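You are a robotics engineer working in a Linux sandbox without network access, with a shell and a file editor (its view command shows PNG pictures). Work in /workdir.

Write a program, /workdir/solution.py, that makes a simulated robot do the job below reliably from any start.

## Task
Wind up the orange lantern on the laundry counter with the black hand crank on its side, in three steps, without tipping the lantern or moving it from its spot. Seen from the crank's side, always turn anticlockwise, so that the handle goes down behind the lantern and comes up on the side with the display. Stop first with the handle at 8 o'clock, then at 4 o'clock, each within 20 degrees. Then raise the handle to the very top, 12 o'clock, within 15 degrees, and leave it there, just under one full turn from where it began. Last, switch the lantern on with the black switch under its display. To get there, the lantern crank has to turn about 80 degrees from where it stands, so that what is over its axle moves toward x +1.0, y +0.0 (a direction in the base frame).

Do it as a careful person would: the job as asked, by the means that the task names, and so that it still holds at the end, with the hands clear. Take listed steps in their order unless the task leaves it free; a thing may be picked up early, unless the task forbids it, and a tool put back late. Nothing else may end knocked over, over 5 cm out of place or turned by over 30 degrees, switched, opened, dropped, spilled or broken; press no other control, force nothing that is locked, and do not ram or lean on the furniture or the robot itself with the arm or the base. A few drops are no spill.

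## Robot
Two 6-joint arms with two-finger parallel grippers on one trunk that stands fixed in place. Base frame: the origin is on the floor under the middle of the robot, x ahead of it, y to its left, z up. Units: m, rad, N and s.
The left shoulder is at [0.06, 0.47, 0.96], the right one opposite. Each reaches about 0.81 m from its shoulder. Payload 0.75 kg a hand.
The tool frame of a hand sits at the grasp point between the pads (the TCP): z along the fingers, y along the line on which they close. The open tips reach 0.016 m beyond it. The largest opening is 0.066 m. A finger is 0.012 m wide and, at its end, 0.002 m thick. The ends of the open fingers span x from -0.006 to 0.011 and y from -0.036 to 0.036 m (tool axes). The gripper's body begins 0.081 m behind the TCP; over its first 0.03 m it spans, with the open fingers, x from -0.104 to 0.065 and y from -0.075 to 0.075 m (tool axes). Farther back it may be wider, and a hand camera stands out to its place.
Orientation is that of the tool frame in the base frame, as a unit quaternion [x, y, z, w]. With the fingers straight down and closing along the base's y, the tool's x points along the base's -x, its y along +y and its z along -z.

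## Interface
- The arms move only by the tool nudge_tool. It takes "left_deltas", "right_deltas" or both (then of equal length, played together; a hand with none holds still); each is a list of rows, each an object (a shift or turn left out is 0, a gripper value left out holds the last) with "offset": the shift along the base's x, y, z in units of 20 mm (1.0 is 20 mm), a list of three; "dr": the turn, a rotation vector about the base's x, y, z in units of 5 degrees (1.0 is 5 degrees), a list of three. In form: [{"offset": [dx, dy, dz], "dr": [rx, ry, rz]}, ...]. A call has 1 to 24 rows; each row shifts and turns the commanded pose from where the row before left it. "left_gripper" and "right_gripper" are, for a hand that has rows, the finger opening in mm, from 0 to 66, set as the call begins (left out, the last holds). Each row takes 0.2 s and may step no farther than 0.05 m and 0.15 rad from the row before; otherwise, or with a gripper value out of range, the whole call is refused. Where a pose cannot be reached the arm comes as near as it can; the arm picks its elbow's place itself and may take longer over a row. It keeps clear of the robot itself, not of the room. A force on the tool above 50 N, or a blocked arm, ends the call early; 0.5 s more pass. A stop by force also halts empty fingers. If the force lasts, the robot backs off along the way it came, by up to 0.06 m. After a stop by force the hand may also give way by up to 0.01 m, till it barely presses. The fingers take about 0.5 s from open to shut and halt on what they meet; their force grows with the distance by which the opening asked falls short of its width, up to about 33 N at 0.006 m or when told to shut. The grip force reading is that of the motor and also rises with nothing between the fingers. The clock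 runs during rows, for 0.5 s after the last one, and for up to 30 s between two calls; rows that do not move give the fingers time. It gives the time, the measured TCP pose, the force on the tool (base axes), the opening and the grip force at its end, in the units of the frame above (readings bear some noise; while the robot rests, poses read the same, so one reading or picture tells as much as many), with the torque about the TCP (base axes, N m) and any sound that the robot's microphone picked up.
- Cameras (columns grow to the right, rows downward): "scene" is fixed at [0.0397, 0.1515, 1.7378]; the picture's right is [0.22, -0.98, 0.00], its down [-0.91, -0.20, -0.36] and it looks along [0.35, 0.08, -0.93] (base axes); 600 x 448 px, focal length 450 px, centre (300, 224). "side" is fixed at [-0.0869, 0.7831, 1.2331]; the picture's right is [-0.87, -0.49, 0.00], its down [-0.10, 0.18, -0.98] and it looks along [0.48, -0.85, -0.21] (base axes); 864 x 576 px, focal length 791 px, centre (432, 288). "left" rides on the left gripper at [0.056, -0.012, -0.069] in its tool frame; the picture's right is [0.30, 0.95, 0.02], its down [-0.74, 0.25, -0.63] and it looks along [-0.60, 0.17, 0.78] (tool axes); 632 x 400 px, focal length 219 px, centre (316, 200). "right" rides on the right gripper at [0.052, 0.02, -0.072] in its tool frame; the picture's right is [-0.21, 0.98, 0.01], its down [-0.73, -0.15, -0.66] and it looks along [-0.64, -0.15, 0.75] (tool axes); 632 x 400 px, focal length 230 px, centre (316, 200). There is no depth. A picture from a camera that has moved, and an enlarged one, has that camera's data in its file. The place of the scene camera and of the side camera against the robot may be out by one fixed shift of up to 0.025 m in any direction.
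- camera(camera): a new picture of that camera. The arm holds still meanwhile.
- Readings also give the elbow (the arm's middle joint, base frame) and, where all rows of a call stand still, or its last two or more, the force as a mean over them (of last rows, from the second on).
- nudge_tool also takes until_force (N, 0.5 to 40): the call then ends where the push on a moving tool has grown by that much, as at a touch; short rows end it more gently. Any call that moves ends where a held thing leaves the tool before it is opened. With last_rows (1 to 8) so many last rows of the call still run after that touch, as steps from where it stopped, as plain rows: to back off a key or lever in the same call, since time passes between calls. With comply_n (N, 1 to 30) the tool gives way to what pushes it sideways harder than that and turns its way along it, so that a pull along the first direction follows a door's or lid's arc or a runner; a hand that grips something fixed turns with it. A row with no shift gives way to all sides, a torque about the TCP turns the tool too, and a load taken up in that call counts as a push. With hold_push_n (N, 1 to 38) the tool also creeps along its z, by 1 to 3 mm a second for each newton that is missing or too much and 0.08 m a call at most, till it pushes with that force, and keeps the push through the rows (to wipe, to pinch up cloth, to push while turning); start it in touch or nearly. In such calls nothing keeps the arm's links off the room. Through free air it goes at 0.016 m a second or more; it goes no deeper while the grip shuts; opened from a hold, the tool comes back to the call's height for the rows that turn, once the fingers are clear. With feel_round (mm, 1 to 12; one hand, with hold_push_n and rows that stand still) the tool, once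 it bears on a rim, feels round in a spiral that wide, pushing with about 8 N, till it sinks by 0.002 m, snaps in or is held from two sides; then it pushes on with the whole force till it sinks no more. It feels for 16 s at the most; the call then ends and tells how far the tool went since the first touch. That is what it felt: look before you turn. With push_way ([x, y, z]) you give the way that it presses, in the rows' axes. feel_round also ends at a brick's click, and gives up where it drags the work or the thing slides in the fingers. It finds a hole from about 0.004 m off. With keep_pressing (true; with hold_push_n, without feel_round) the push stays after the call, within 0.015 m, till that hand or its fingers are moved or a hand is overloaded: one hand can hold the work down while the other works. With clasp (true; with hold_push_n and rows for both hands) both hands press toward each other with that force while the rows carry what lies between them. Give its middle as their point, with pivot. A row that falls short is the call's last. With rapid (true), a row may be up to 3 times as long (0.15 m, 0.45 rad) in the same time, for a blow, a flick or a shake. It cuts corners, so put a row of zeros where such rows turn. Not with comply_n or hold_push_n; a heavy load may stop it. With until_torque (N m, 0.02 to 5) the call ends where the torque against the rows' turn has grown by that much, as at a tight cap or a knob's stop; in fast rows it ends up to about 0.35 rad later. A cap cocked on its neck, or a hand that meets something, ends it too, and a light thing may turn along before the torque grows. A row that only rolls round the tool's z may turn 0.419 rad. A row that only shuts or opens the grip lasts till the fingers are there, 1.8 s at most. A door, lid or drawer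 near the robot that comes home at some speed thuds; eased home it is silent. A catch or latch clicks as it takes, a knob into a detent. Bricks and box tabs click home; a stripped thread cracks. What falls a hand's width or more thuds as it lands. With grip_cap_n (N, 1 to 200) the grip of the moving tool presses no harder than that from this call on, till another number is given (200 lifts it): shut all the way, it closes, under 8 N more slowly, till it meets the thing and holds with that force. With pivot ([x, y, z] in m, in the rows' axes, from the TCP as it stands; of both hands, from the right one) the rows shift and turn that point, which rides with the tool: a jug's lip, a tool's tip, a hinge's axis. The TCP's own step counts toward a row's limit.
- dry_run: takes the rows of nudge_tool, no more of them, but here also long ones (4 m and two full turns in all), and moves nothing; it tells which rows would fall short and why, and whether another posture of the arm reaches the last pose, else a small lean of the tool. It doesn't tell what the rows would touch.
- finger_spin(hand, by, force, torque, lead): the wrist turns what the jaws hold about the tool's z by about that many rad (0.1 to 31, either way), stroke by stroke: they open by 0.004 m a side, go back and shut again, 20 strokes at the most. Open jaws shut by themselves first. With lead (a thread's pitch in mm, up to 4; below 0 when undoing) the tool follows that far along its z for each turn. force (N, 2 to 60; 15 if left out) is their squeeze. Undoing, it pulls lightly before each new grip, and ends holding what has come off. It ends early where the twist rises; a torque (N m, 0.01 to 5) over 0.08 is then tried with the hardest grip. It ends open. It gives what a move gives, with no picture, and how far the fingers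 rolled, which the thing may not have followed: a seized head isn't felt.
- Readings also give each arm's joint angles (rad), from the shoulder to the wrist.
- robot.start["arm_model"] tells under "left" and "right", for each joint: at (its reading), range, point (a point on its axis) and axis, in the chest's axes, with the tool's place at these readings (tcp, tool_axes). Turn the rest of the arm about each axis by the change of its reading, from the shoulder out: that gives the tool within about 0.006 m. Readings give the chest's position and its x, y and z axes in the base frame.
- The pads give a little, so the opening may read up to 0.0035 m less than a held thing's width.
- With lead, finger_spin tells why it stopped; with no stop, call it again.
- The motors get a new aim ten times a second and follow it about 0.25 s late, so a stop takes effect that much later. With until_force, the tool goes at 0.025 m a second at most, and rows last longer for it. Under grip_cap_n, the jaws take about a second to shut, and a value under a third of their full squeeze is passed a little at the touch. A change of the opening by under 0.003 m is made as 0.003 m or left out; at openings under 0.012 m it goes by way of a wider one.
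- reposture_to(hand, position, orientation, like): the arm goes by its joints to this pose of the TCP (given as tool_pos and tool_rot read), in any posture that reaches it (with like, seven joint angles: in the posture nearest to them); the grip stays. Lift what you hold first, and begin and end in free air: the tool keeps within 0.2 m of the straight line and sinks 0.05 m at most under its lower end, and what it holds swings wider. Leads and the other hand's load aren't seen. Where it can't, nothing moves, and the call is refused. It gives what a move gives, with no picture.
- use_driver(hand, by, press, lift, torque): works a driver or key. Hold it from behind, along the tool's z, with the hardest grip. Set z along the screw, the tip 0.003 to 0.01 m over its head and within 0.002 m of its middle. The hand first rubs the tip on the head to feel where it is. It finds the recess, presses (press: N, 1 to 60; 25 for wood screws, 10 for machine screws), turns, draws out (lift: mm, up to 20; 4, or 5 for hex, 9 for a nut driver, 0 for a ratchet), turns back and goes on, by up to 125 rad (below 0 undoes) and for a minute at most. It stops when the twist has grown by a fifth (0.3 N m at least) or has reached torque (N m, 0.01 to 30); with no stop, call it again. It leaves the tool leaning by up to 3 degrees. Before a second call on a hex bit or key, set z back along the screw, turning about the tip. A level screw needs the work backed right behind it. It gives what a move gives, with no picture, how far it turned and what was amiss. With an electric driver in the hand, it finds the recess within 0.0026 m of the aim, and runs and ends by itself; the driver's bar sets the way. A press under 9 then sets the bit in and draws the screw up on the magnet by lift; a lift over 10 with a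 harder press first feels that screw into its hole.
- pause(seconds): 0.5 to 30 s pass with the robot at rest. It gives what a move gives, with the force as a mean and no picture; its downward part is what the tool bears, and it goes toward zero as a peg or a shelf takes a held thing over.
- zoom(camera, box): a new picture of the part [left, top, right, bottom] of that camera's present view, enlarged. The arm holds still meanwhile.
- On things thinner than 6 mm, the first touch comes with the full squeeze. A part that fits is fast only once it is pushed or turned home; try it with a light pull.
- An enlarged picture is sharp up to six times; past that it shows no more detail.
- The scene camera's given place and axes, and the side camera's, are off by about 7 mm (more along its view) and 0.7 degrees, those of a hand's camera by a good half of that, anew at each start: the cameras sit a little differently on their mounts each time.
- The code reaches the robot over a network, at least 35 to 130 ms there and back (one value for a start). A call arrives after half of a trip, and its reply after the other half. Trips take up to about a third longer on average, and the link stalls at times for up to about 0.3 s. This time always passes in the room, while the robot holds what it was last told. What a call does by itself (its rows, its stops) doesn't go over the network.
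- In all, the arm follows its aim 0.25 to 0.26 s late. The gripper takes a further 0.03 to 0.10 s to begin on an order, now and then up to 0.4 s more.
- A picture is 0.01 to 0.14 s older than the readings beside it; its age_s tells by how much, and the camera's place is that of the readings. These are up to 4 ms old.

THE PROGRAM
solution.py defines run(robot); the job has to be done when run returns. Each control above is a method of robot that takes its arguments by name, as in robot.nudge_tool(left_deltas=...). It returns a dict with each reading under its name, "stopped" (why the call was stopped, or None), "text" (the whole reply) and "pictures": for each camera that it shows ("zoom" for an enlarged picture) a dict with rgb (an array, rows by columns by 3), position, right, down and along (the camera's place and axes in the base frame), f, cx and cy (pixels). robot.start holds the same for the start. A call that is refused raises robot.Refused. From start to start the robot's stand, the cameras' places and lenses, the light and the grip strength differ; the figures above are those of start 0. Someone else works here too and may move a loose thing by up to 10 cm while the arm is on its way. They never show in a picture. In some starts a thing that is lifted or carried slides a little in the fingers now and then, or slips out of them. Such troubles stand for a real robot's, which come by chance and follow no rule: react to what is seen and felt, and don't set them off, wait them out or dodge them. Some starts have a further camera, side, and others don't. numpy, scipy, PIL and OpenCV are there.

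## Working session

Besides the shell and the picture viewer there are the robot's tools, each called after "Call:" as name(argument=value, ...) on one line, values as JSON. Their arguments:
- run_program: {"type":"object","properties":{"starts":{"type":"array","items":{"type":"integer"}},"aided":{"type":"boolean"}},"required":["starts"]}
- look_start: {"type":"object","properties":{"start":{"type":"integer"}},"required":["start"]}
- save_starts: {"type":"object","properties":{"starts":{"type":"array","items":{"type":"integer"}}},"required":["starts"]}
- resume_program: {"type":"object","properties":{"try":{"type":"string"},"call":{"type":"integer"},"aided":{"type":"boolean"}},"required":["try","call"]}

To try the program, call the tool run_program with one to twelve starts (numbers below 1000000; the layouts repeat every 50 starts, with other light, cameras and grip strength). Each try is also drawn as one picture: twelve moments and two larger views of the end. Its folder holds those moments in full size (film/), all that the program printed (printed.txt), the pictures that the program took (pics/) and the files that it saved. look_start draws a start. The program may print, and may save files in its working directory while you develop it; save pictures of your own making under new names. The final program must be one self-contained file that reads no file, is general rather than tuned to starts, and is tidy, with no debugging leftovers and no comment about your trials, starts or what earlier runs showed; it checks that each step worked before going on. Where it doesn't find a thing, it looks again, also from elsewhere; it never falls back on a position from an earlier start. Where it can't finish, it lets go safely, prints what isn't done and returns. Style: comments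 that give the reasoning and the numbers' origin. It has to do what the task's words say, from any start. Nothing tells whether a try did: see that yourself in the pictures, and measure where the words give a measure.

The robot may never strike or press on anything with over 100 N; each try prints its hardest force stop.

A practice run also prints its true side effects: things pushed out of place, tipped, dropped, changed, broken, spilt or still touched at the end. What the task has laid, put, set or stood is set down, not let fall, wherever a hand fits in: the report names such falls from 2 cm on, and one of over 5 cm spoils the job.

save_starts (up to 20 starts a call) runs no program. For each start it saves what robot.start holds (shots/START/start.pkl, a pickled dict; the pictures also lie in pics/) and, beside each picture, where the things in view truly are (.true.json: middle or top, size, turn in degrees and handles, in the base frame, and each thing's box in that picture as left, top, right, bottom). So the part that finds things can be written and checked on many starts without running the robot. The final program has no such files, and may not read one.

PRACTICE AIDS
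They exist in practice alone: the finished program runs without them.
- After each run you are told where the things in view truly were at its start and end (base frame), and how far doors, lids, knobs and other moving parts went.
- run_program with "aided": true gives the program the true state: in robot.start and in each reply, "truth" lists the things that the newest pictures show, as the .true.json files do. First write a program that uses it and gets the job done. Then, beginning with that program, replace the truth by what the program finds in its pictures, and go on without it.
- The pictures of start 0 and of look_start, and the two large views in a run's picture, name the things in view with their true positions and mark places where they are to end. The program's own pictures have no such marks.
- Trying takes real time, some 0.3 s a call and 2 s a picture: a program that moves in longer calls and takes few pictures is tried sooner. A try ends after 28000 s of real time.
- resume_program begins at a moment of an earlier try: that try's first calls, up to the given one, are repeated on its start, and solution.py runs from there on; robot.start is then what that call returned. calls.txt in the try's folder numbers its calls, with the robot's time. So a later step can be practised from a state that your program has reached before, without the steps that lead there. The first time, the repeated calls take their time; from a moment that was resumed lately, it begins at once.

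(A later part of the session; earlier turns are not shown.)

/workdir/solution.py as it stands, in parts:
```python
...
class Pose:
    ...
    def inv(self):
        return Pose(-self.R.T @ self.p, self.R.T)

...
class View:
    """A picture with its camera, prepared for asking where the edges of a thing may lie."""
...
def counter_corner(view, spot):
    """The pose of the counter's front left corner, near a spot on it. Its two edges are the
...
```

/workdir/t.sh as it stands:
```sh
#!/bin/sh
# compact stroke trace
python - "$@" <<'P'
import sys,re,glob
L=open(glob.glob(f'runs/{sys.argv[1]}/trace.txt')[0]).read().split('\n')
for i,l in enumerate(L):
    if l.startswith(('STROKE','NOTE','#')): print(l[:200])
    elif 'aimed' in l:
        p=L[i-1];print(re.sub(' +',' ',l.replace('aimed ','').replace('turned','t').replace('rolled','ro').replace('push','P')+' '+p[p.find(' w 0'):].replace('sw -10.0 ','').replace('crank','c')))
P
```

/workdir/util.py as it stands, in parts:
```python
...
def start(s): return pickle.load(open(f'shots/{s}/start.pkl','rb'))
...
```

```bash
cd /workdir && python - <<'E'
import pickle,numpy as np
np.set_printoptions(precision=3,suppress=True)
L=[e for e in pickle.load(open('runs/043_start1072/log.pkl','rb')) if 'o' in e]
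print(L[0]['o']['text'][:1500])
E
head -c 1500 runs/043_start1072/calls.txt; echo; ./t.sh 043_start1072 | grep -v -E 'sweep' | sed 's/ tilt 0//; s/sw -10.0//; s/ est [0-9.]*//' | cut -c1-120 | sed -n '/stop 11/,$p' | head -60; grep -n -A16 -m1 'off the cap' runs/043_start1072/trace.txt | cut -c1-150
```

```text
time_s: 7.8
left_tool_pos: [0.3286, 0.3729, 1.1217]
left_tool_rot: [0.237, 0.969, -0.009, 0.068]
left_contact_force: [-1.0, -3.1, 6.0]
left_ft_torque: [-0.4, -1.04, 0.55]
left_opening: 0.066
left_finger_force: 0.1
left_joint angles: [0.344, -0.316, 0.0, 1.698, 0.003, 1.623, -0.136]
left_elbow: [0.026, 0.4821, 1.2641]
right_tool_pos: [0.2757, -0.0891, 1.0735]
right_tool_rot: [-0.001, 1.0, -0.008, -0.004]
right_contact_force: [-2.1, -4.9, -2.8]
right_ft_torque: [0.26, -0.16, 0.0]
right_opening: 0.066
right_finger_force: 0.0
right_joint angles: [1.056, 0.297, 0.0, 1.129, 0.002, 1.735, 1.052]
right_elbow: [0.1309, -0.3441, 1.2299]
left joints allow a turn about the tool's z of: [2.793, -3.142]
chest position: [-0.0001, 0.0, 0.9602]
chest axes: [[1.0, -0.0001, 0.0003], [0.0001, 1.0, -0.0001], [-0.0003, 0.0001, 1.0]]
stops so far: 1, the hardest at 56 N
stopped in row 18 (left hand): the force on the tool passed its limit at 56 N (the readings are from after the stop); the commanded pose is now the measured one
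1 0.4 s camera
2 0.8 s zoom
3 7.8 s nudge_tool
4 9.1 s nudge_tool
5 12.6 s nudge_tool
6 14.0 s nudge_tool
7 17.6 s nudge_tool
8 17.7 s camera
9 18.1 s zoom
10 20.7 s nudge_tool
11 22.3 s nudge_tool
12 22.4 s camera
13 22.8 s zoom
14 23.8 s camera
15 25.8 s camera
16 28.9 s nudge_tool
17 28.9 s camera
18 31.7 s nudge_tool
19 31.7 s camera
20 34.2 s nudge_tool
21 34.2 s camera
22 36.9 s nudge_tool
23 37.0 s camera
24 38.9 s nudge_tool
25 42.7 s nudge_tool
26 44.6 s nudge_tool
27 54.4 s nudge_tool
28 55.2 s nudge_tool
29 55.3 s camera
30 58.5 s nudge_tool
31 58.6 s camera
32 60.5 s nudge_tool
33 61.5 s nudge_tool
34 62.4 s nudge_tool
35 64.0 s nudge_tool
36 65.4 s nudge_tool
37 66.5 s nudge_tool
38 67.7 s nudge_tool
39 68.9 s nudge_tool
40 70.0 s nudge_tool
41 71.2 s nudge_tool
42 72.5 s nudge_tool
43 73.6 s nudge_tool
44 74.8 s nudge_tool
45 76.0 s nudge_tool
46 77.3 s nudge_tool
47 78.7 s nudge_tool
48 78.7 s camera
49 83.4 s pause
50 84.7 s nudge_tool
51 89.2 s nudge_tool
52 89.2 s camera
53 91.0 s nudge_tool
54 92.5 s nudge_tool
55 93.7 s nudge_tool
56 94.9 s nudge_tool
57 96.0 s nudge_tool
58 97.2 s nudge_tool
59 98.6 s nudge_tool
60 99.9 s nudge_tool
61 100.0 s camera
62 104.9 s nudge_tool
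63 105.0 s camera
64 106.8 s nudge_tool
65 108.3 s nudge_tool
66 109.8 s nudge_tool
67 110.9 s nudge_tool
68 112.1 s nudge_tool
69 113.3 s nudge_tool
70 114.6 s nudge_tool
71 116.0 s nudge_tool
72 116.2 s camera
73 121.1 s nudge_tool
74 121.1 s camera
75 123.3 s nudge_tool
76 124.9 s nud
# stop 118.35503470266723 || crank 118.5  d[0 0] yaw +0
STROKE 42/58:30 e6 True
 8.0 t 8.5 ro 8.7 P [7.4 0. 0. ] felt [ 7.7 3.6 -0.1] r 43.3 a 74.9 w 0.0163 || c 127.5 d[0 0] yaw +0
 16.5 t 18.1 ro 17.8 P [ 7.2 -1.8 0. ] felt [7.4 2.9 1.1] r 43.3 a 74.2 w 0.0163 || c 136.5 d[0 0] yaw +0
 26.1 t 26.9 ro 26.9 P [ 6.6 -3.2 -0.5] felt [5.9 2.4 0.9] r 43.5 a 73.7 w 0.0163 || c 145.5 d[ 0 -1] yaw +0
 30.4 t 31.3 ro 31.5 P [ 6.2 -4.5 -1. ] felt [ 5.8 -2.5 1.9] r 43.2 a 73.5 w 0.0163 || c 150.0 d[ 0 -1] yaw +0
# seat [ 0.2  1.1 -0.4] || crank 150.1  d[ 0 -1] yaw +0
STROKE 42/46:30 e3 True
 8.0 t 9.2 ro 8.9 P [6.4 0. 0. ] felt [ 5.7 2.2 -0.5] r 46.0 a 75.7 w 0.0153 || c 158.8 d[ 0 -1] yaw +0
 17.2 t 18.5 ro 18.3 P [ 6. -1.1 0.2] felt [ 3.7 -1.3 0.3] r 45.8 a 75.4 w 0.0154 || c 168.0 d[ 1 -1] yaw +0
 26.5 t 27.4 ro 27.4 P [ 5.4 -0.5 0.1] felt [ 3.4 -0.1 -0.8] r 45.9 a 75.5 w 0.0154 || c 177.0 d[ 0 -1] yaw +0
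 29.9 t 30.1 ro 30.5 P [ 5.1 -0.4 0.5] felt [ 3.7 -0. -0.3] r 46.0 a 75.2 w 0.0153 || c 180.0 d[ 0 -1] yaw +0
# seat [ 0.1  1.2 -0.4] || crank 180.1  d[ 0 -1] yaw +0
STROKE 42/50:60 e-1 True
 8.0 t 8.1 ro 8.7 P [6. 0. 0.] felt [ 4.3 0.4 -0.6] r 45.4 a 75.8 w 0.0157 || c 188.2 d[ 0 -1] yaw +0
 16.1 t 16.5 ro 17.3 P [ 6. -0.2 0.3] felt [ 4.5 -0. -1.1] r 45.4 a 75.4 w 0.0157 || c 196.6 d[ 1 -1] yaw +0
 24.5 t 24.8 ro 26.1 P [ 5.8 -0.2 0.8] felt [ 4.7 -0.8 0.3] r 45.5 a 75.3 w 0.0156 || c 204.9 d[ 1 -1] yaw +0
 32.8 t 33.8 ro 35.0 P [5.7 0.2 0.7] felt [ 6. -1.4 0.8] r 45.6 a 75.6 w 0.0156 || c 213.5 d[ 0 -1] yaw +0
 41.8 t 41.2 ro 43.4 P [5.3 0.9 0.3] felt [ 4.7 -1. -0.1] r 45.5 a 75.6 w 0.0156 || c 221.4 d[ 0 -1] yaw +0
 49.2 t 48.4 ro 51.8 P [5.5 1.4 0.4] felt [5.4 1. 0. ] r 45.4 a 75.3 w 0.0156 || c 228.6 d[ 0 -1] yaw +0
 56.4 t 55.0 ro 59.8 P [5.9 0.9 0.3] felt [7.2 0.6 0.3] r 45.0 a 75.3 w 0.0155 || c 235.6 d[ 0 -1] yaw +0
 59.7 t 59.4 ro 64.6 P [6.4 0.6 0.2] felt [ 7.7 -2.1 -0.6] r 45.0 a 75.5 w 0.0155 || c 240.1 d[ 0 -1] yaw +0
# seat [ 0.1  1.1 -0.4] || crank 240.5  d[ 0 -1] yaw +0
# stop 240.3100634452393 || crank 240.5  d[ 0 -1] yaw +0
STROKE 38/-30:58 e10 True
 8.0 t 9.5 ro 9.3 P [6.8 0. 0. ] felt [ 7.6 -1.6 -0.3] r 47.2 a 77.1 w 0.0152 || c 250.2 d[ 0 -1] yaw +0
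NOTE None {'the left forearm leant on something, up to 31 N': ''}
 17.5 t 23.6 ro 18.1 P [6.2 0.8 0.2] felt [ 5.5 -2.6 -0.1] r 49.8 a 76.3 w 0.0149 || c 264.6 d[-1 -2] yaw +1
NOTE None {'the left forearm leant on something, up to 21 N': ''}
 31.6 t 33.6 ro 26.9 P [3.7 2.1 0.2] felt [ 3. -1.1 -0.9] r 53.1 a 77.6 w 0.0147 || c 273.5 d[-4 -2] yaw +1 tilt 1
NOTE None {'the left forearm leant on something, up to 12 N': ''}
NOTE None {'the left forearm leant on something, up to 4 N': ''}
# seat [ 3.1  1.5 -0.4] || crank 273.7  d[-4 -2] yaw +1 tilt 1
STROKE 38/-34:83 e10 True
NOTE None {'the left forearm leant on something, up to 7 N': ''}
 8.0 t 8.7 ro 9.0 P [5.4 0. 0. ] felt [ 7.5 1.3 -0.5] r 44.6 a 74.8 w 0.0164 || c 283.7 d[-3 -2] yaw +2 tilt 1
NOTE stopped in row 3 (left hand): the arm was blocked (forearm on something outside); the commanded pose is now the mea
# seat [ 3.7  2.7 -0.4] || crank 286.9  d[-4 -3] yaw +3
STROKE 42/-46:71 e11 True
NOTE None {'the left forearm leant on something, up to 7 N': ''}
NOTE None {'the left forearm leant on something, up to 6 N': ''}
NOTE None {'the left forearm leant on something, up to 6 N': ''}
NOTE None {'the left forearm leant on something, up to 6 N': ''}
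NOTE None {'the left forearm leant on something, up to 6 N': ''}
NOTE None {'the left forearm leant on something, up to 9 N': ''}
NOTE None {'the left forearm leant on something, up to 17 N': ''}
 8.0 t 8.7 ro 8.5 P [5.1 0. 0. ] felt [ 7.3 -6.1 -0.3] r 56.8 a 77.5 w 0.0158 || c 290.2 d[-11 -9] yaw +1 tilt 6
NOTE None {'the left forearm leant on something, up to 11 N': ''}
NOTE None {'the left forearm leant on something, up to 5 N': ''}
# seat [ 9.4 10.8 -0.4] || crank 290.3  d[-11 -13] yaw -6
STROKE 42/-46:67 e11 True
NOTE None {'the left forearm leant on something, up to 5 N': ''}
NOTE None {'the left forearm leant on something, up to 5 N': ''}
NOTE None {'the left forearm leant on something, up to 4 N': ''}
NOTE None {'the left forearm leant on something, up to 5 N': ''}
NOTE None {'the left forearm leant on something, up to 5 N': ''}
NOTE None {'the left forearm leant on something, up to 5 N': ''}
NOTE None {'the left forearm leant on something, up to 8 N': ''}
NOTE None {'the left forearm leant on something, up to 15 N': ''}
 8.0 t 10.1 ro 8.7 P [5.1 0. 0. ] felt [ 5.2 -7.6 1.7] r 57.1 a 76.6 w 0.0155 || c 290.6 d[-14 -16] yaw -5 tilt 9
219:# TROUBLE the holding hand is off the cap
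220-NOTE None {'the left forearm leant on something, up to 6 N': ''}
221-208.8 l 4  err [-9.  -3.3  4.3] [ 0.6  0.5 -0.8] F [-3 -2 -2] w 0.0404 || crank 290.8 sw -10.0 d[-20 -22] yaw -8 tilt 0
222-NOTE None {'the left forearm leant on something, up to 27 N': ''}
223-211.0 l 8  err [-30.1 -23.4 -27.1] [ 1.9  3.3 -3.7] F [ -4 -30 -21] w 0.0404 || crank 290.8 sw -10.0 d[-20 -22] yaw -8 tilt 0
224-NOTE None {'the left forearm leant on something, up to 35 N': ''}
225-212.4 l 4  err [-30.4 -22.9 -27.3] [ 2.   3.2 -3.8] F [ -9 -23 -16] w 0.0404 || crank 290.8 sw -10.0 d[-20 -22] yaw -8 tilt 0
226-NOTE None {'the left forearm leant on something, up to 30 N': ''}
227-214.5 l 8  err [30.7 24.3 32.4] [-2.1 -4.2  3.7] F [ 10 -13   2] w 0.0404 || crank 290.8 sw -10.0 d[-20 -22] yaw -8 tilt 0
228-NOTE None {'the left forearm leant on something, up to 8 N': ''}
229-215.9 l 4  err [30.5 24.6 32.5] [-2.1 -4.   3.7] F [-5 -5  3] w 0.0404 || crank 290.8 sw -10.0 d[-20 -22] yaw -8 tilt 0
230-NOTE None {'the left forearm leant on something, up to 9 N': ''}
231-220.0 l 17  err [ 4.1  5.7 -8.4] [-0.5  0.9  2.2] F [-10  13 -11] w 0.0404 || crank 290.8 sw -10.0 d[-20 -22] yaw -8 tilt 0
232-221.4 r 4  err [ 6.8  4.4 69.1] [ 7.6 -4.  -1.5] F [ 0 -1 -7] w 0.066 || crank 290.8 sw -10.0 d[-19 -20] yaw -8 tilt 0
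233-224.8 r 14  err [-1.2 -1.8 86.9] [ 8.1 -5.7 -1.2] F [6 7 2] w 0.066 || crank 290.8 sw -10.0 d[-19 -20] yaw -8 tilt 0
234-226.2 r 4  err [-0.8 -1.3 87.2] [ 8.3 -5.7 -1. ] F [1 3 1] w 0.066 || crank 290.8 sw -10.0 d[-19 -20] yaw -8 tilt 0
235-228.2 r 7  err [-0.8  2.6  4.2] [ 0.7 -0.6  0.1] F [2 3 8] w 0.066 || crank 290.8 sw -10.0 d[-19 -20] yaw -8 tilt 0
```

View /workdir/runs/043_start1072/film.png

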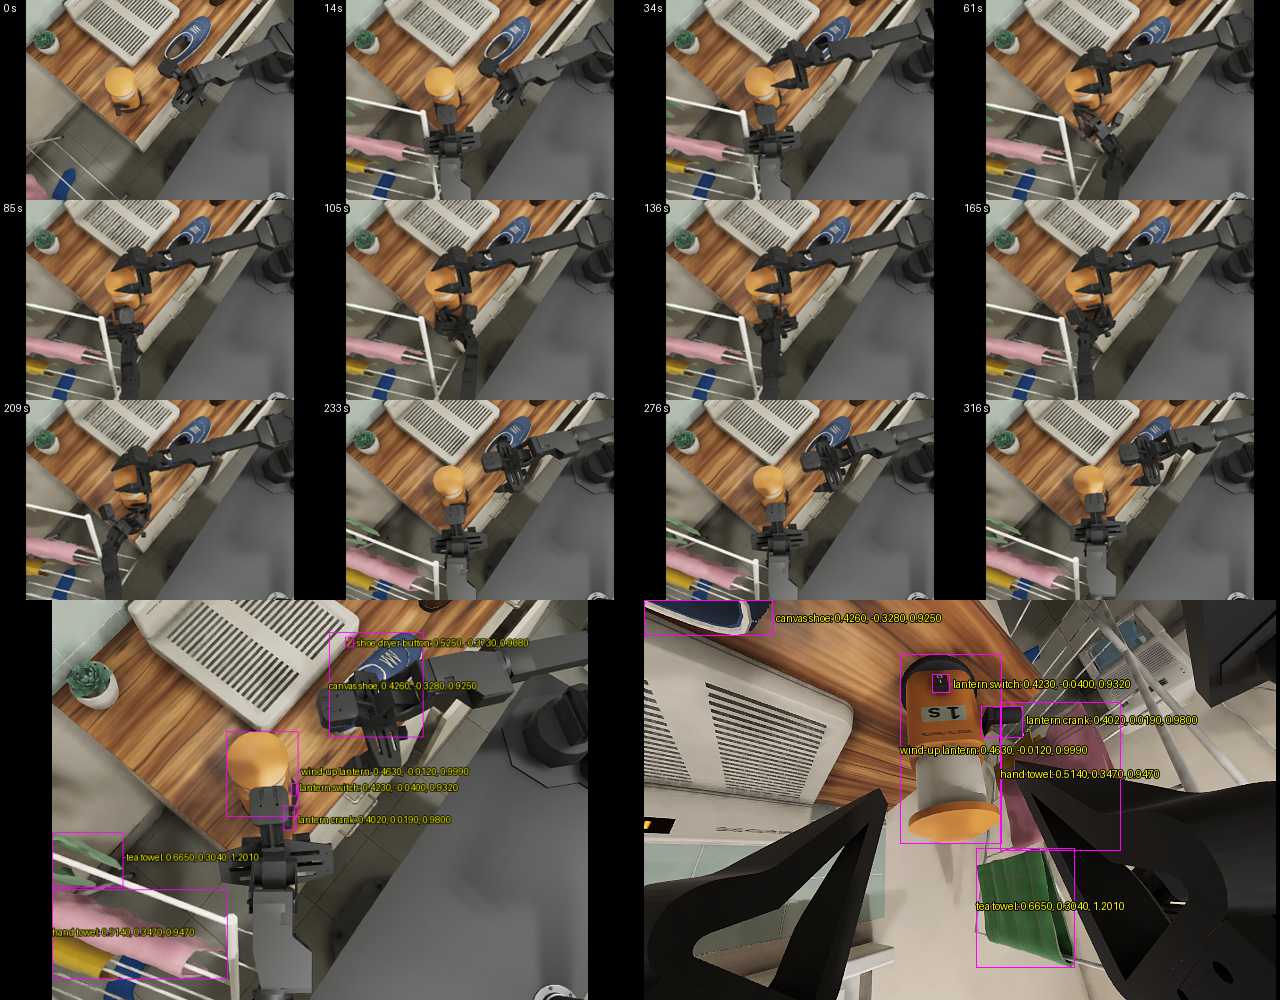

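Call:
save_starts(starts=[1072,1272,1322,1372,1404,1455,1501,1563,1613,1670,1727,1758,1814,1869,1923,1974,2029,2065,2116,2171])

```text
shots/1072: start.pkl, pics/000_scene.true.json, pics/000_right.true.json, pics/000_left.true.json, pics/000_side.true.json
shots/1272: start.pkl, pics/000_scene.true.json, pics/000_right.true.json, pics/000_left.true.json, pics/000_side.true.json
shots/1322: start.pkl, pics/000_scene.true.json, pics/000_right.true.json, pics/000_left.true.json, pics/000_side.true.json
shots/1372: start.pkl, pics/000_scene.true.json, pics/000_right.true.json, pics/000_left.true.json, pics/000_side.true.json
shots/1404: start.pkl, pics/000_scene.true.json, pics/000_right.true.json, pics/000_left.true.json, pics/000_side.true.json
shots/1455: start.pkl, pics/000_scene.true.json, pics/000_right.true.json, pics/000_left.true.json, pics/000_side.true.json
shots/1501: start.pkl, pics/000_scene.true.json, pics/000_right.true.json, pics/000_left.true.json, pics/000_side.true.json
shots/1563: start.pkl, pics/000_scene.true.json, pics/000_right.true.json, pics/000_left.true.json, pics/000_side.true.json
shots/1613: start.pkl, pics/000_scene.true.json, pics/000_right.true.json, pics/000_left.true.json, pics/000_side.true.json
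shots/1670: start.pkl, pics/000_scene.true.json, pics/000_right.true.json, pics/000_left.true.json, pics/000_side.true.json
shots/1727: start.pkl, pics/000_scene.true.json, pics/000_right.true.json, pics/000_left.true.json, pics/000_side.true.json
shots/1758: start.pkl, pics/000_scene.true.json, pics/000_right.true.json, pics/000_left.true.json, pics/000_side.true.json
shots/1814: start.pkl, pics/000_scene.true.json, pics/000_right.true.json, pics/000_left.true.json, pics/000_side.true.json
shots/1869: start.pkl, pics/000_scene.true.json, pics/000_right.true.json, pics/000_left.true.json, pics/000_side.true.json
shots/1923: start.pkl, pics/000_scene.true.json, pics/000_right.true.json, pics/000_left.true.json, pics/000_side.true.json
shots/1974: start.pkl, pics/000_scene.true.json, pics/000_right.true.json, pics/000_left.true.json, pics/000_side.true.json
shots/2029: start.pkl, pics/000_scene.true.json, pics/000_right.true.json, pics/000_left.true.json, pics/000_side.true.json
shots/2065: start.pkl, pics/000_scene.true.json, pics/000_right.true.json, pics/000_left.true.json, pics/000_side.true.json
shots/2116: start.pkl, pics/000_scene.true.json, pics/000_right.true.json, pics/000_left.true.json, pics/000_side.true.json
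shots/2171: start.pkl, pics/000_scene.true.json, pics/000_right.true.json, pics/000_left.true.json, pics/000_side.true.json
```

```bash
cd /workdir && cat > k10.py <<'E'
import pickle,glob,json,numpy as np,sys
from solution import *
np.set_printoptions(precision=3,suppress=True)
rows=[]
for d in sorted(glob.glob('shots/*'),key=lambda x:int(x[6:])):
    s=pickle.load(open(d+'/start.pkl','rb'));T=None
    for f in glob.glob(d+'/pics/*.true.json'):
        j=json.load(open(f))
        for t in (j if isinstance(j,list) else j['things']):
            if t['name']=='wind-up lantern': T=t
    p=np.array(T['centre'])-[0,0,.111];c=counter_corner(View(s['pictures']['scene']),p)
    rows.append((s['left_tool_pos'][1],d[6:],np.array(s['left_tool_pos']),c.inv()(s['left_tool_pos']),np.array(s['right_tool_pos']),np.array(s['right_tool_pos'])-p))
rows.sort(key=lambda r:-r[3][1])
print(len(rows))
for r in rows[:26]: print(*r[1:])
E
python k10.py; python -c "
from PIL import Image;import glob
I=[Image.open(f).convert('RGB') for f in sorted(glob.glob('shots/1072/pics/*.png'))]
print(sorted(glob.glob('shots/1072/pics/*.png')))
W=Image.new('RGB',(1500,980))
for k,i in enumerate(I): W.paste(i,(636*(k%2),402*(k//2)))
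W.save('pics/a.png')"
```

```text
50
1372 [0.316 0.728 1.105] [-0.084  0.578  0.217] [ 0.28  -0.076  1.074] [-0.202 -0.084  0.186]
1072 [0.246 0.658 1.119] [-0.135  0.504  0.231] [ 0.276 -0.089  1.073] [-0.206 -0.097  0.185]
15 [0.38  0.457 1.107] [0.09  0.22  0.225] [ 0.395 -0.471  1.035] [ 0.004 -0.586  0.153]
0 [0.322 0.415 1.179] [0.065 0.165 0.295] [ 0.29  -0.017  1.069] [-0.151 -0.169  0.185]
1974 [0.29  0.393 1.112] [-0.007  0.148  0.238] [ 0.291 -0.002  1.059] [-0.126 -0.157  0.185]
26 [0.362 0.303 1.06 ] [0.057 0.136 0.188] [ 0.286 -0.045  1.059] [-0.156 -0.125  0.187]
2116 [0.416 0.33  1.071] [0.15  0.119 0.187] [ 0.289 -0.027  1.07 ] [-0.127 -0.119  0.186]
1 [0.362 0.27  1.062] [-0.011  0.109  0.188] [ 0.286 -0.046  1.06 ] [-0.194 -0.093  0.186]
24 [0.269 0.373 1.139] [0.001 0.106 0.265] [ 0.29  -0.001  1.06 ] [-0.127 -0.156  0.186]
1814 [0.303 0.288 1.149] [0.01  0.105 0.275] [ 0.29  -0.004  1.06 ] [-0.14  -0.096  0.186]
23 [0.292 0.334 1.082] [-0.019  0.1    0.209] [ 0.395 -0.471  1.036] [-0.045 -0.62   0.163]
27 [0.348 0.233 1.077] [0.03  0.099 0.188] [ 0.283 -0.063  1.076] [-0.141 -0.087  0.187]
2065 [0.335 0.304 1.132] [0.085 0.086 0.25 ] [ 0.395 -0.471  1.035] [ 0.004 -0.586  0.153]
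13 [0.275 0.092 1.067] [-0.105  0.084  0.187] [ 0.294 -0.199  1.105] [-0.191 -0.104  0.225]
9 [0.306 0.178 1.063] [-0.062  0.078  0.187] [ 0.272 -0.101  1.063] [-0.232 -0.091  0.187]
12 [0.365 0.281 1.064] [0.081 0.071 0.188] [ 0.289 -0.031  1.062] [-0.148 -0.13   0.186]
10 [0.313 0.166 1.109] [-0.047  0.069  0.226] [ 0.265 -0.118  1.07 ] [-0.178 -0.107  0.187]
7 [0.351 0.228 1.078] [-0.005  0.065  0.188] [ 0.282 -0.069  1.076] [-0.201 -0.141  0.186]
21 [0.344 0.239 1.081] [0.002 0.065 0.21 ] [ 0.284 -0.061  1.058] [-0.195 -0.117  0.187]
28 [0.395 0.277 1.071] [0.085 0.065 0.187] [ 0.286 -0.045  1.069] [-0.166 -0.121  0.185]
1758 [0.347 0.23  1.068] [0.059 0.062 0.187] [ 0.272 -0.1    1.067] [-0.122 -0.14   0.186]
1563 [0.273 0.099 1.067] [-0.129  0.061  0.187] [ 0.305 -0.18   1.069] [-0.179 -0.085  0.189]
17 [0.303 0.289 1.143] [0.011 0.059 0.263] [ 0.395 -0.469  1.036] [ 0.    -0.586  0.156]
1613 [0.27  0.106 1.067] [-0.1    0.057  0.187] [ 0.346 -0.236  1.068] [-0.139 -0.141  0.188]
3 [0.391 0.265 1.065] [0.062 0.055 0.187] [ 0.284 -0.059  1.064] [-0.171 -0.137  0.186]
20 [0.337 0.248 1.062] [-0.02   0.053  0.188] [ 0.288 -0.033  1.059] [-0.147 -0.112  0.185]
['shots/1072/pics/000_left.png', 'shots/1072/pics/000_right.png', 'shots/1072/pics/000_scene.png', 'shots/1072/pics/000_side.png']
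```

View /workdir/pics/a.png

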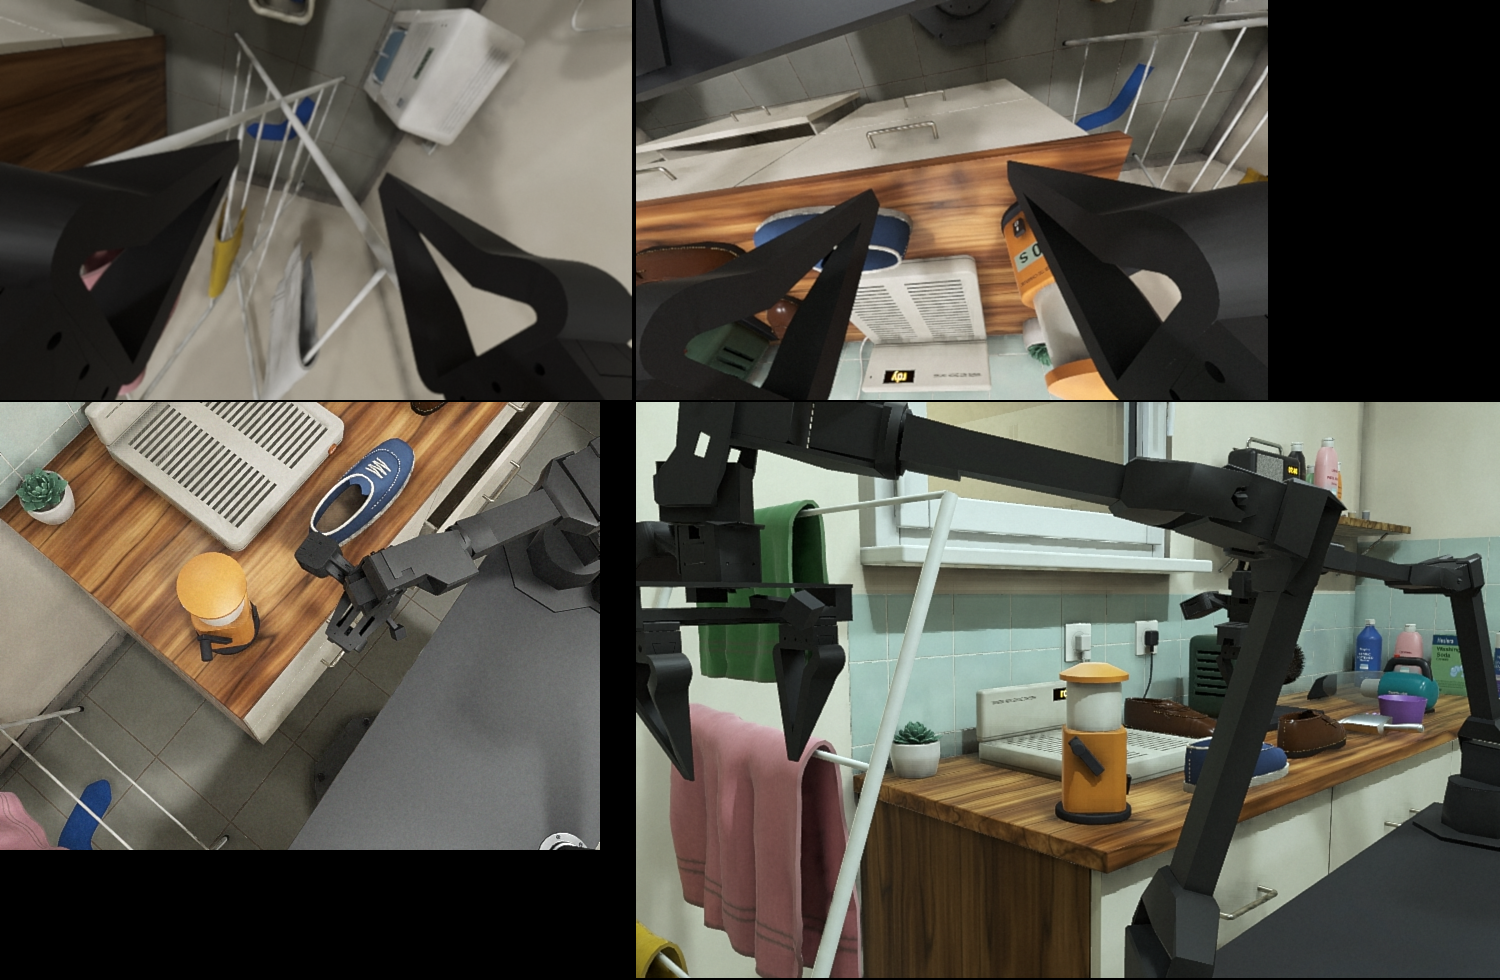

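```bash
cd /workdir && ls && wc -l src/*.py && cat src/a_geom.py src/d_arm.py
```

```text
armx.py
c1.py
c2.py
c3.py
c4.py
c5.py
c6.py
c7.py
c8.py
c9.py
dev.py
e1.py
e2.py
e3.py
e4.py
ed.py
exp1.py
exp2.py
exp3.py
exp4.py
exp5.py
exp6.py
exp7.py
exp_head.py
exp_head2.py
f1.py
f2.py
f3.py
f4.py
f5.py
f6.py
f7.py
final_v1.py
k1.py
k10.py
k2.py
k3.py
k4.py
k5.py
k6.py
k7.py
k8.py
k9.py
kin.py
mk.sh
mkfinal.py
mont.py
o1.txt
o13.py
o2.txt
omv.py
osw.py
p1.py
p2.py
p3.py
p4.py
p5.py
p6.py
pics
pp.sh
r1.py
r2.py
r3.py
r4.py
room.py
runs
shots
show.py
solution.py
src
src_032
src_036
src_040
start0
summ.py
t.sh
util.py
v0.py
v1.py
v10.py
v11.py
v2.py
v3.py
v4.py
v5.py
v6.py
v7.py
v8.py
v9.py
x1.py
x2.py
   72 src/a_geom.py
  106 src/b_shapes.py
  222 src/c_vision.py
  178 src/d_arm.py
  112 src/e_belief.py
  248 src/f_plan.py
  339 src/g_job.py
   48 src/z_dev.py
 1325 total
"""Winds up the lantern by its crank in three steps, then switches it on.

A model of the lantern is fitted to the edges in the pictures, first from afar and then from the
hands, which also corrects the arms' readings. The right hand holds the lantern down by its cap.
The left hand turns the handle grip by grip, looks after each where it is, and presses the switch.
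"""
from functools import lru_cache
from itertools import product

import cv2
import numpy as np
from scipy.linalg import block_diag
from scipy.optimize import least_squares
from scipy.spatial import ConvexHull
from scipy.spatial.distance import cdist
from scipy.spatial.transform import Rotation

EX, EY, UP = np.eye(3)
DEG = np.pi / 180

# The task's three stops, by their hour, as angles anticlockwise from 12 o'clock.
STOPS = {8: 120 * DEG, 4: 240 * DEG, 12: 360 * DEG}


def rot(vector):
    return cv2.Rodrigues(np.asarray(vector, float))[0]


def rotvec(matrix):
    return Rotation.from_matrix(matrix).as_rotvec()


def unit(v):
    return v / np.linalg.norm(v)


def variances(*deviations):
    return np.diag(np.square(np.hstack(deviations)))


class Trouble(Exception):
    """A step could not be done."""


class Pose:
    """A rigid placement; pose(points) maps points from its own axes into its parent's."""

    def __init__(self, p=(0, 0, 0), R=np.eye(3)):
        self.p, self.R = np.array(p, float), np.array(R, float)

    def __call__(self, points):
        return np.asarray(points) @ self.R.T + self.p

    def __matmul__(self, other):
        return Pose(self(other.p), self.R @ other.R)

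    def inv(self):
        return Pose(-self.R.T @ self.p, self.R.T)

    def shifted(self, by):
        return Pose(self.p + by, self.R)

    def backed(self, distance):
        """A tool pose drawn back along its fingers."""
        return self.shifted(-distance * self.R[:, 2])

    def toward(self, other, share):
        turn = rot(share * rotvec(other.R @ self.R.T))
        return Pose(self.p + share * (other.p - self.p), turn @ self.R)

    def gap(self, other):
        return np.linalg.norm(other.p - self.p), np.linalg.norm(rotvec(other.R @ self.R.T))


# ---------------------------------------------------------------- arms

class Chain:
    """An arm as waist, shoulder and elbow with a ball wrist; its sizes come from the arm model."""

    AXES = UP, EY, EY, UP, EY, UP
    STIFFNESS = np.array([190, 210, 380, 80, 120, 12])  # N m/rad: motor torque read over lag behind the aim

    def __init__(self, start, hand, tool):
        model = start["arm_model"][hand]
        joints = [0, 1, 3, 4, 5, 6]  # the model's third joint is fixed
        shoulder, elbow, wrist = np.array(model["point"])[[1, 3, 5]]
        self.lengths = np.linalg.norm(np.diff([shoulder, elbow, wrist, model["tcp"]], axis=0), axis=1)
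        self.shoulder = start["chest position"] + shoulder @ np.array(start["chest axes"])
        self.limits = np.array(model["range"])[joints]
        # Here shoulder and elbow count from the straight arm, which is not where they read zero.
        self.limits[1:3] += (self.angles(tool) - np.array(model["at"])[joints])[1:3, None]

    def spare_reach(self, tool):
        return self.lengths[:2].sum() - np.linalg.norm(tool.backed(self.lengths[2]).p - self.shoulder)

    def angles(self, tool):
        upper, fore, hand = self.lengths
        wrist = tool.backed(hand).p - self.shoulder
        waist = np.arctan2(wrist[1], wrist[0])
        elbow = np.arccos(np.clip((wrist @ wrist - upper ** 2 - fore ** 2) / (2 * upper * fore), -1, 1))
        lean = np.arctan2(np.hypot(*wrist[:2]), wrist[2])
        shoulder = lean - np.arctan2(fore * np.sin(elbow), upper + fore * np.cos(elbow))
        R = (rot(waist * UP) @ rot((shoulder + elbow) * EY)).T @ tool.R
        return np.array([waist, shoulder, elbow, np.arctan2(R[1, 2], R[0, 2]),
                         np.arccos(np.clip(R[2, 2], -1, 1)), np.arctan2(R[2, 1], -R[2, 0])])

    def frames(self, angles):
        """Each joint's frame, and last the tool's."""
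        frames, (upper, fore, hand) = [Pose(self.shoulder)], self.lengths
        for angle, axis, length in zip(angles, self.AXES, (0, 0, upper, fore, 0, 0)):
            frames.append(frames[-1] @ Pose(length * UP, rot(angle * axis)))
        return frames[1:] + [frames[-1] @ Pose(hand * UP)]

    def tool(self, angles):
        return self.frames(angles)[-1]

    def leverage(self, angles):
        """The matrix from the force and the torque that the tool gives to the torques in the joints."""
        *joints, tool = self.frames(angles)
        axes = np.array([joint.R @ axis for joint, axis in zip(joints, self.AXES)])
        return np.hstack([np.cross(axes, [tool.p - joint.p for joint in joints]), axes])


class Arm:
    """One arm, moved in true poses. error is what the pictures tell about its readings: six joint
    offsets, then the tool's shift and turn twice over (a lasting part and the play of the moment)."""

    # A joint's friction leaves it off its aim (LAG, rad) and shows in the force reading (DRAG, N m), as
    # measured in free air. Row 0 holds after turning back, row 1 after turning on. Each free move refines them.
    LAG = np.array([[3, 36, 18, 5, 5, 6], [-2, 3, 2, -1, -5, 1]]) / 1000
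    LAG_SCATTER = np.array([6, 20, 12, 5, 5, 5]) / 1000
    DRAG = np.array([[-0.6, -3.0, -1.9, -0.25, -0.3, 0], [0.4, 2.2, 1.8, 0.25, 0.3, 0]])

    def __init__(self, robot, hand):
        self.robot, self.hand, self.reply = robot, hand, robot.start
        self.reading = self.read()
        self.chain = Chain(robot.start, hand, self.reading)
        # Rows count from the commanded pose, under which the resting arm has sagged by about 7 mm.
        self.aim = self.chain.tool(self.chain.angles(self.reading) - [0, 0.013, 0.007, 0, -0.003, 0])
        self.error, self.sounds = np.zeros(18), ""
        self.lag, self.drag = self.LAG.copy(), self.DRAG.copy()
        self.way, self.sliding = np.zeros(6, int), np.zeros(6, bool)

    def read(self):
        turn = Rotation.from_quat(self.reply[self.hand + "_tool_rot"])
        return Pose(self.reply[self.hand + "_tool_pos"], turn.as_matrix())

    @property
    def opening(self):
        return self.reply[self.hand + "_opening"]

    @property
    def felt(self):
        return np.array(self.reply[self.hand + "_contact_force"])

    @staticmethod
    def mount(error):
        return Pose(error[6:9] + error[12:15], rot(error[9:12] + error[15:]))

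    def pose(self, change=0):
        error = self.error + change
        return self.chain.tool(self.chain.angles(self.reading) + error[:6]) @ self.mount(error)

    def angles_to_read(self, pose):
        return self.chain.angles(pose @ self.mount(self.error).inv()) - self.error[:6]

    def resting_aim(self):
        """The aim under which the arm stays where it is and pushes on nothing."""
        return self.chain.tool(self.chain.angles(self.reading) - self.lag.mean(0))

    def send(self, aims, **options):
        """Commands one row for each aim. False where the robot ended the move by itself."""
        for first in range(0, len(aims), 24):
            rows = []
            for aim in aims[first:first + 24]:
                rows.append({"offset": ((aim.p - self.aim.p) / 0.02).tolist(),
                             "dr": (rotvec(aim.R @ self.aim.R.T) / (5 * DEG)).tolist()})
                self.aim = aim
            self.reply = self.robot.nudge_tool(**{self.hand + "_deltas": rows}, **options)
            self.reading = self.read()
            self.sounds += str(self.reply.get("heard", ""))
            fell_short = any(words in self.reply["text"] for words in ("now the measured", "out of reach"))
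            if self.reply["stopped"] or fell_short:
                self.aim = self.resting_aim()
                return False
        return True

    def grip(self, opening, rows=3):
        self.send([self.aim] * rows, **{self.hand + "_gripper": 1000 * opening})

    def follow(self, path, speed=0.1, loads=None):
        """Moves through true poses at up to speed (m/s), each joint aimed ahead by its friction. In
        contact, the path begins where the tool is, and loads gives a force and a torque for each pose."""
        aims, before = [self.aim], self.angles_to_read(path[0] if loads else self.pose())
        began = self.chain.angles(self.reading)
        for index in range(bool(loads), len(path)):
            angles = self.angles_to_read(path[index])
            turning = abs(angles - before) > (0.0005 if loads else 0.004)
            self.way, before = np.where(turning, angles > before, self.way), np.where(turning, angles, before)
            lead = -self.lag[self.way, range(6)]
            if loads:
                leverage = self.chain.leverage(angles)
                lead += leverage @ loads[index] / Chain.STIFFNESS
                # The robot gives up an aim that lies 0.1 m from the tool.
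                lead /= max(1, np.linalg.norm(lead @ leverage[:, :3]) / 0.09)
            last, aim = aims[-1], self.chain.tool(angles + lead)
            shift, turn = last.gap(aim)
            count = int(max(shift / (0.2 * speed), turn / min(0.14, 2 * speed))) + 1
            aims += [last.toward(aim, (k + 1) / count) for k in range(count)]
        if not self.send(aims[1:] + ([] if loads else aims[-1:])):
            return False
        self.sliding = (self.chain.angles(self.reading) - began) * (2 * self.way - 1) > 0.008
        return bool(loads) or self.arrived()

    def arrived(self):
        """Whether a free move has ended where it should. What is left over refines the friction's figures
        and the aim, which the robot doesn't report and which is only added up from the rows."""
        angles, now = self.chain.angles(self.reading), (self.way, range(6))
        implied = self.chain.tool(angles - self.lag[now])
        shift, turn = implied.gap(self.aim)
        if shift > 0.02 or turn > 3 * DEG:  # twice what friction explains
            self.aim = implied
            return False
        excess = np.clip(angles - self.chain.angles(self.aim) - self.LAG[now], -self.LAG_SCATTER, self.LAG_SCATTER)
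        self.lag[now] += 0.4 * (self.LAG[now] + excess - self.lag[now])
        self.aim = self.aim.toward(self.chain.tool(angles - self.lag[now]), 0.4)
        if self.sliding[1:3].all():
            spread = np.linalg.inv(self.chain.leverage(angles))[:3, :3]
            self.drag[self.way[:3], range(3)] += 0.3 * np.clip(np.linalg.solve(spread, self.force()[0]), -1, 1)
        return True

    def force(self):
        """The force that the tool gives, and its covariance. A joint's friction is known
        to about a quarter while the joint slides, and not at all while it sticks."""
        spread = np.linalg.inv(self.chain.leverage(self.chain.angles(self.reading)))[:3]
        friction = self.drag[self.way, range(6)]
        doubt = variances(np.where(self.sliding, 0.25, 1) * friction)
        return -spread @ friction - self.felt, spread @ doubt @ spread.T

    def settle(self, pose):
        """Short corrections in free air until the tool is at the pose."""
        for _ in range(5):
            shift, turn = self.pose().gap(pose)
            if shift < 0.002 and turn < 2 * DEG:
                return
            self.follow([pose], speed=0.06)

    def relax(self):
        """Takes the push off, so that the hand stays where it is when it lets go."""
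        self.send([self.aim.toward(self.resting_aim(), share) for share in (0.25, 0.5, 0.75, 1)])
```

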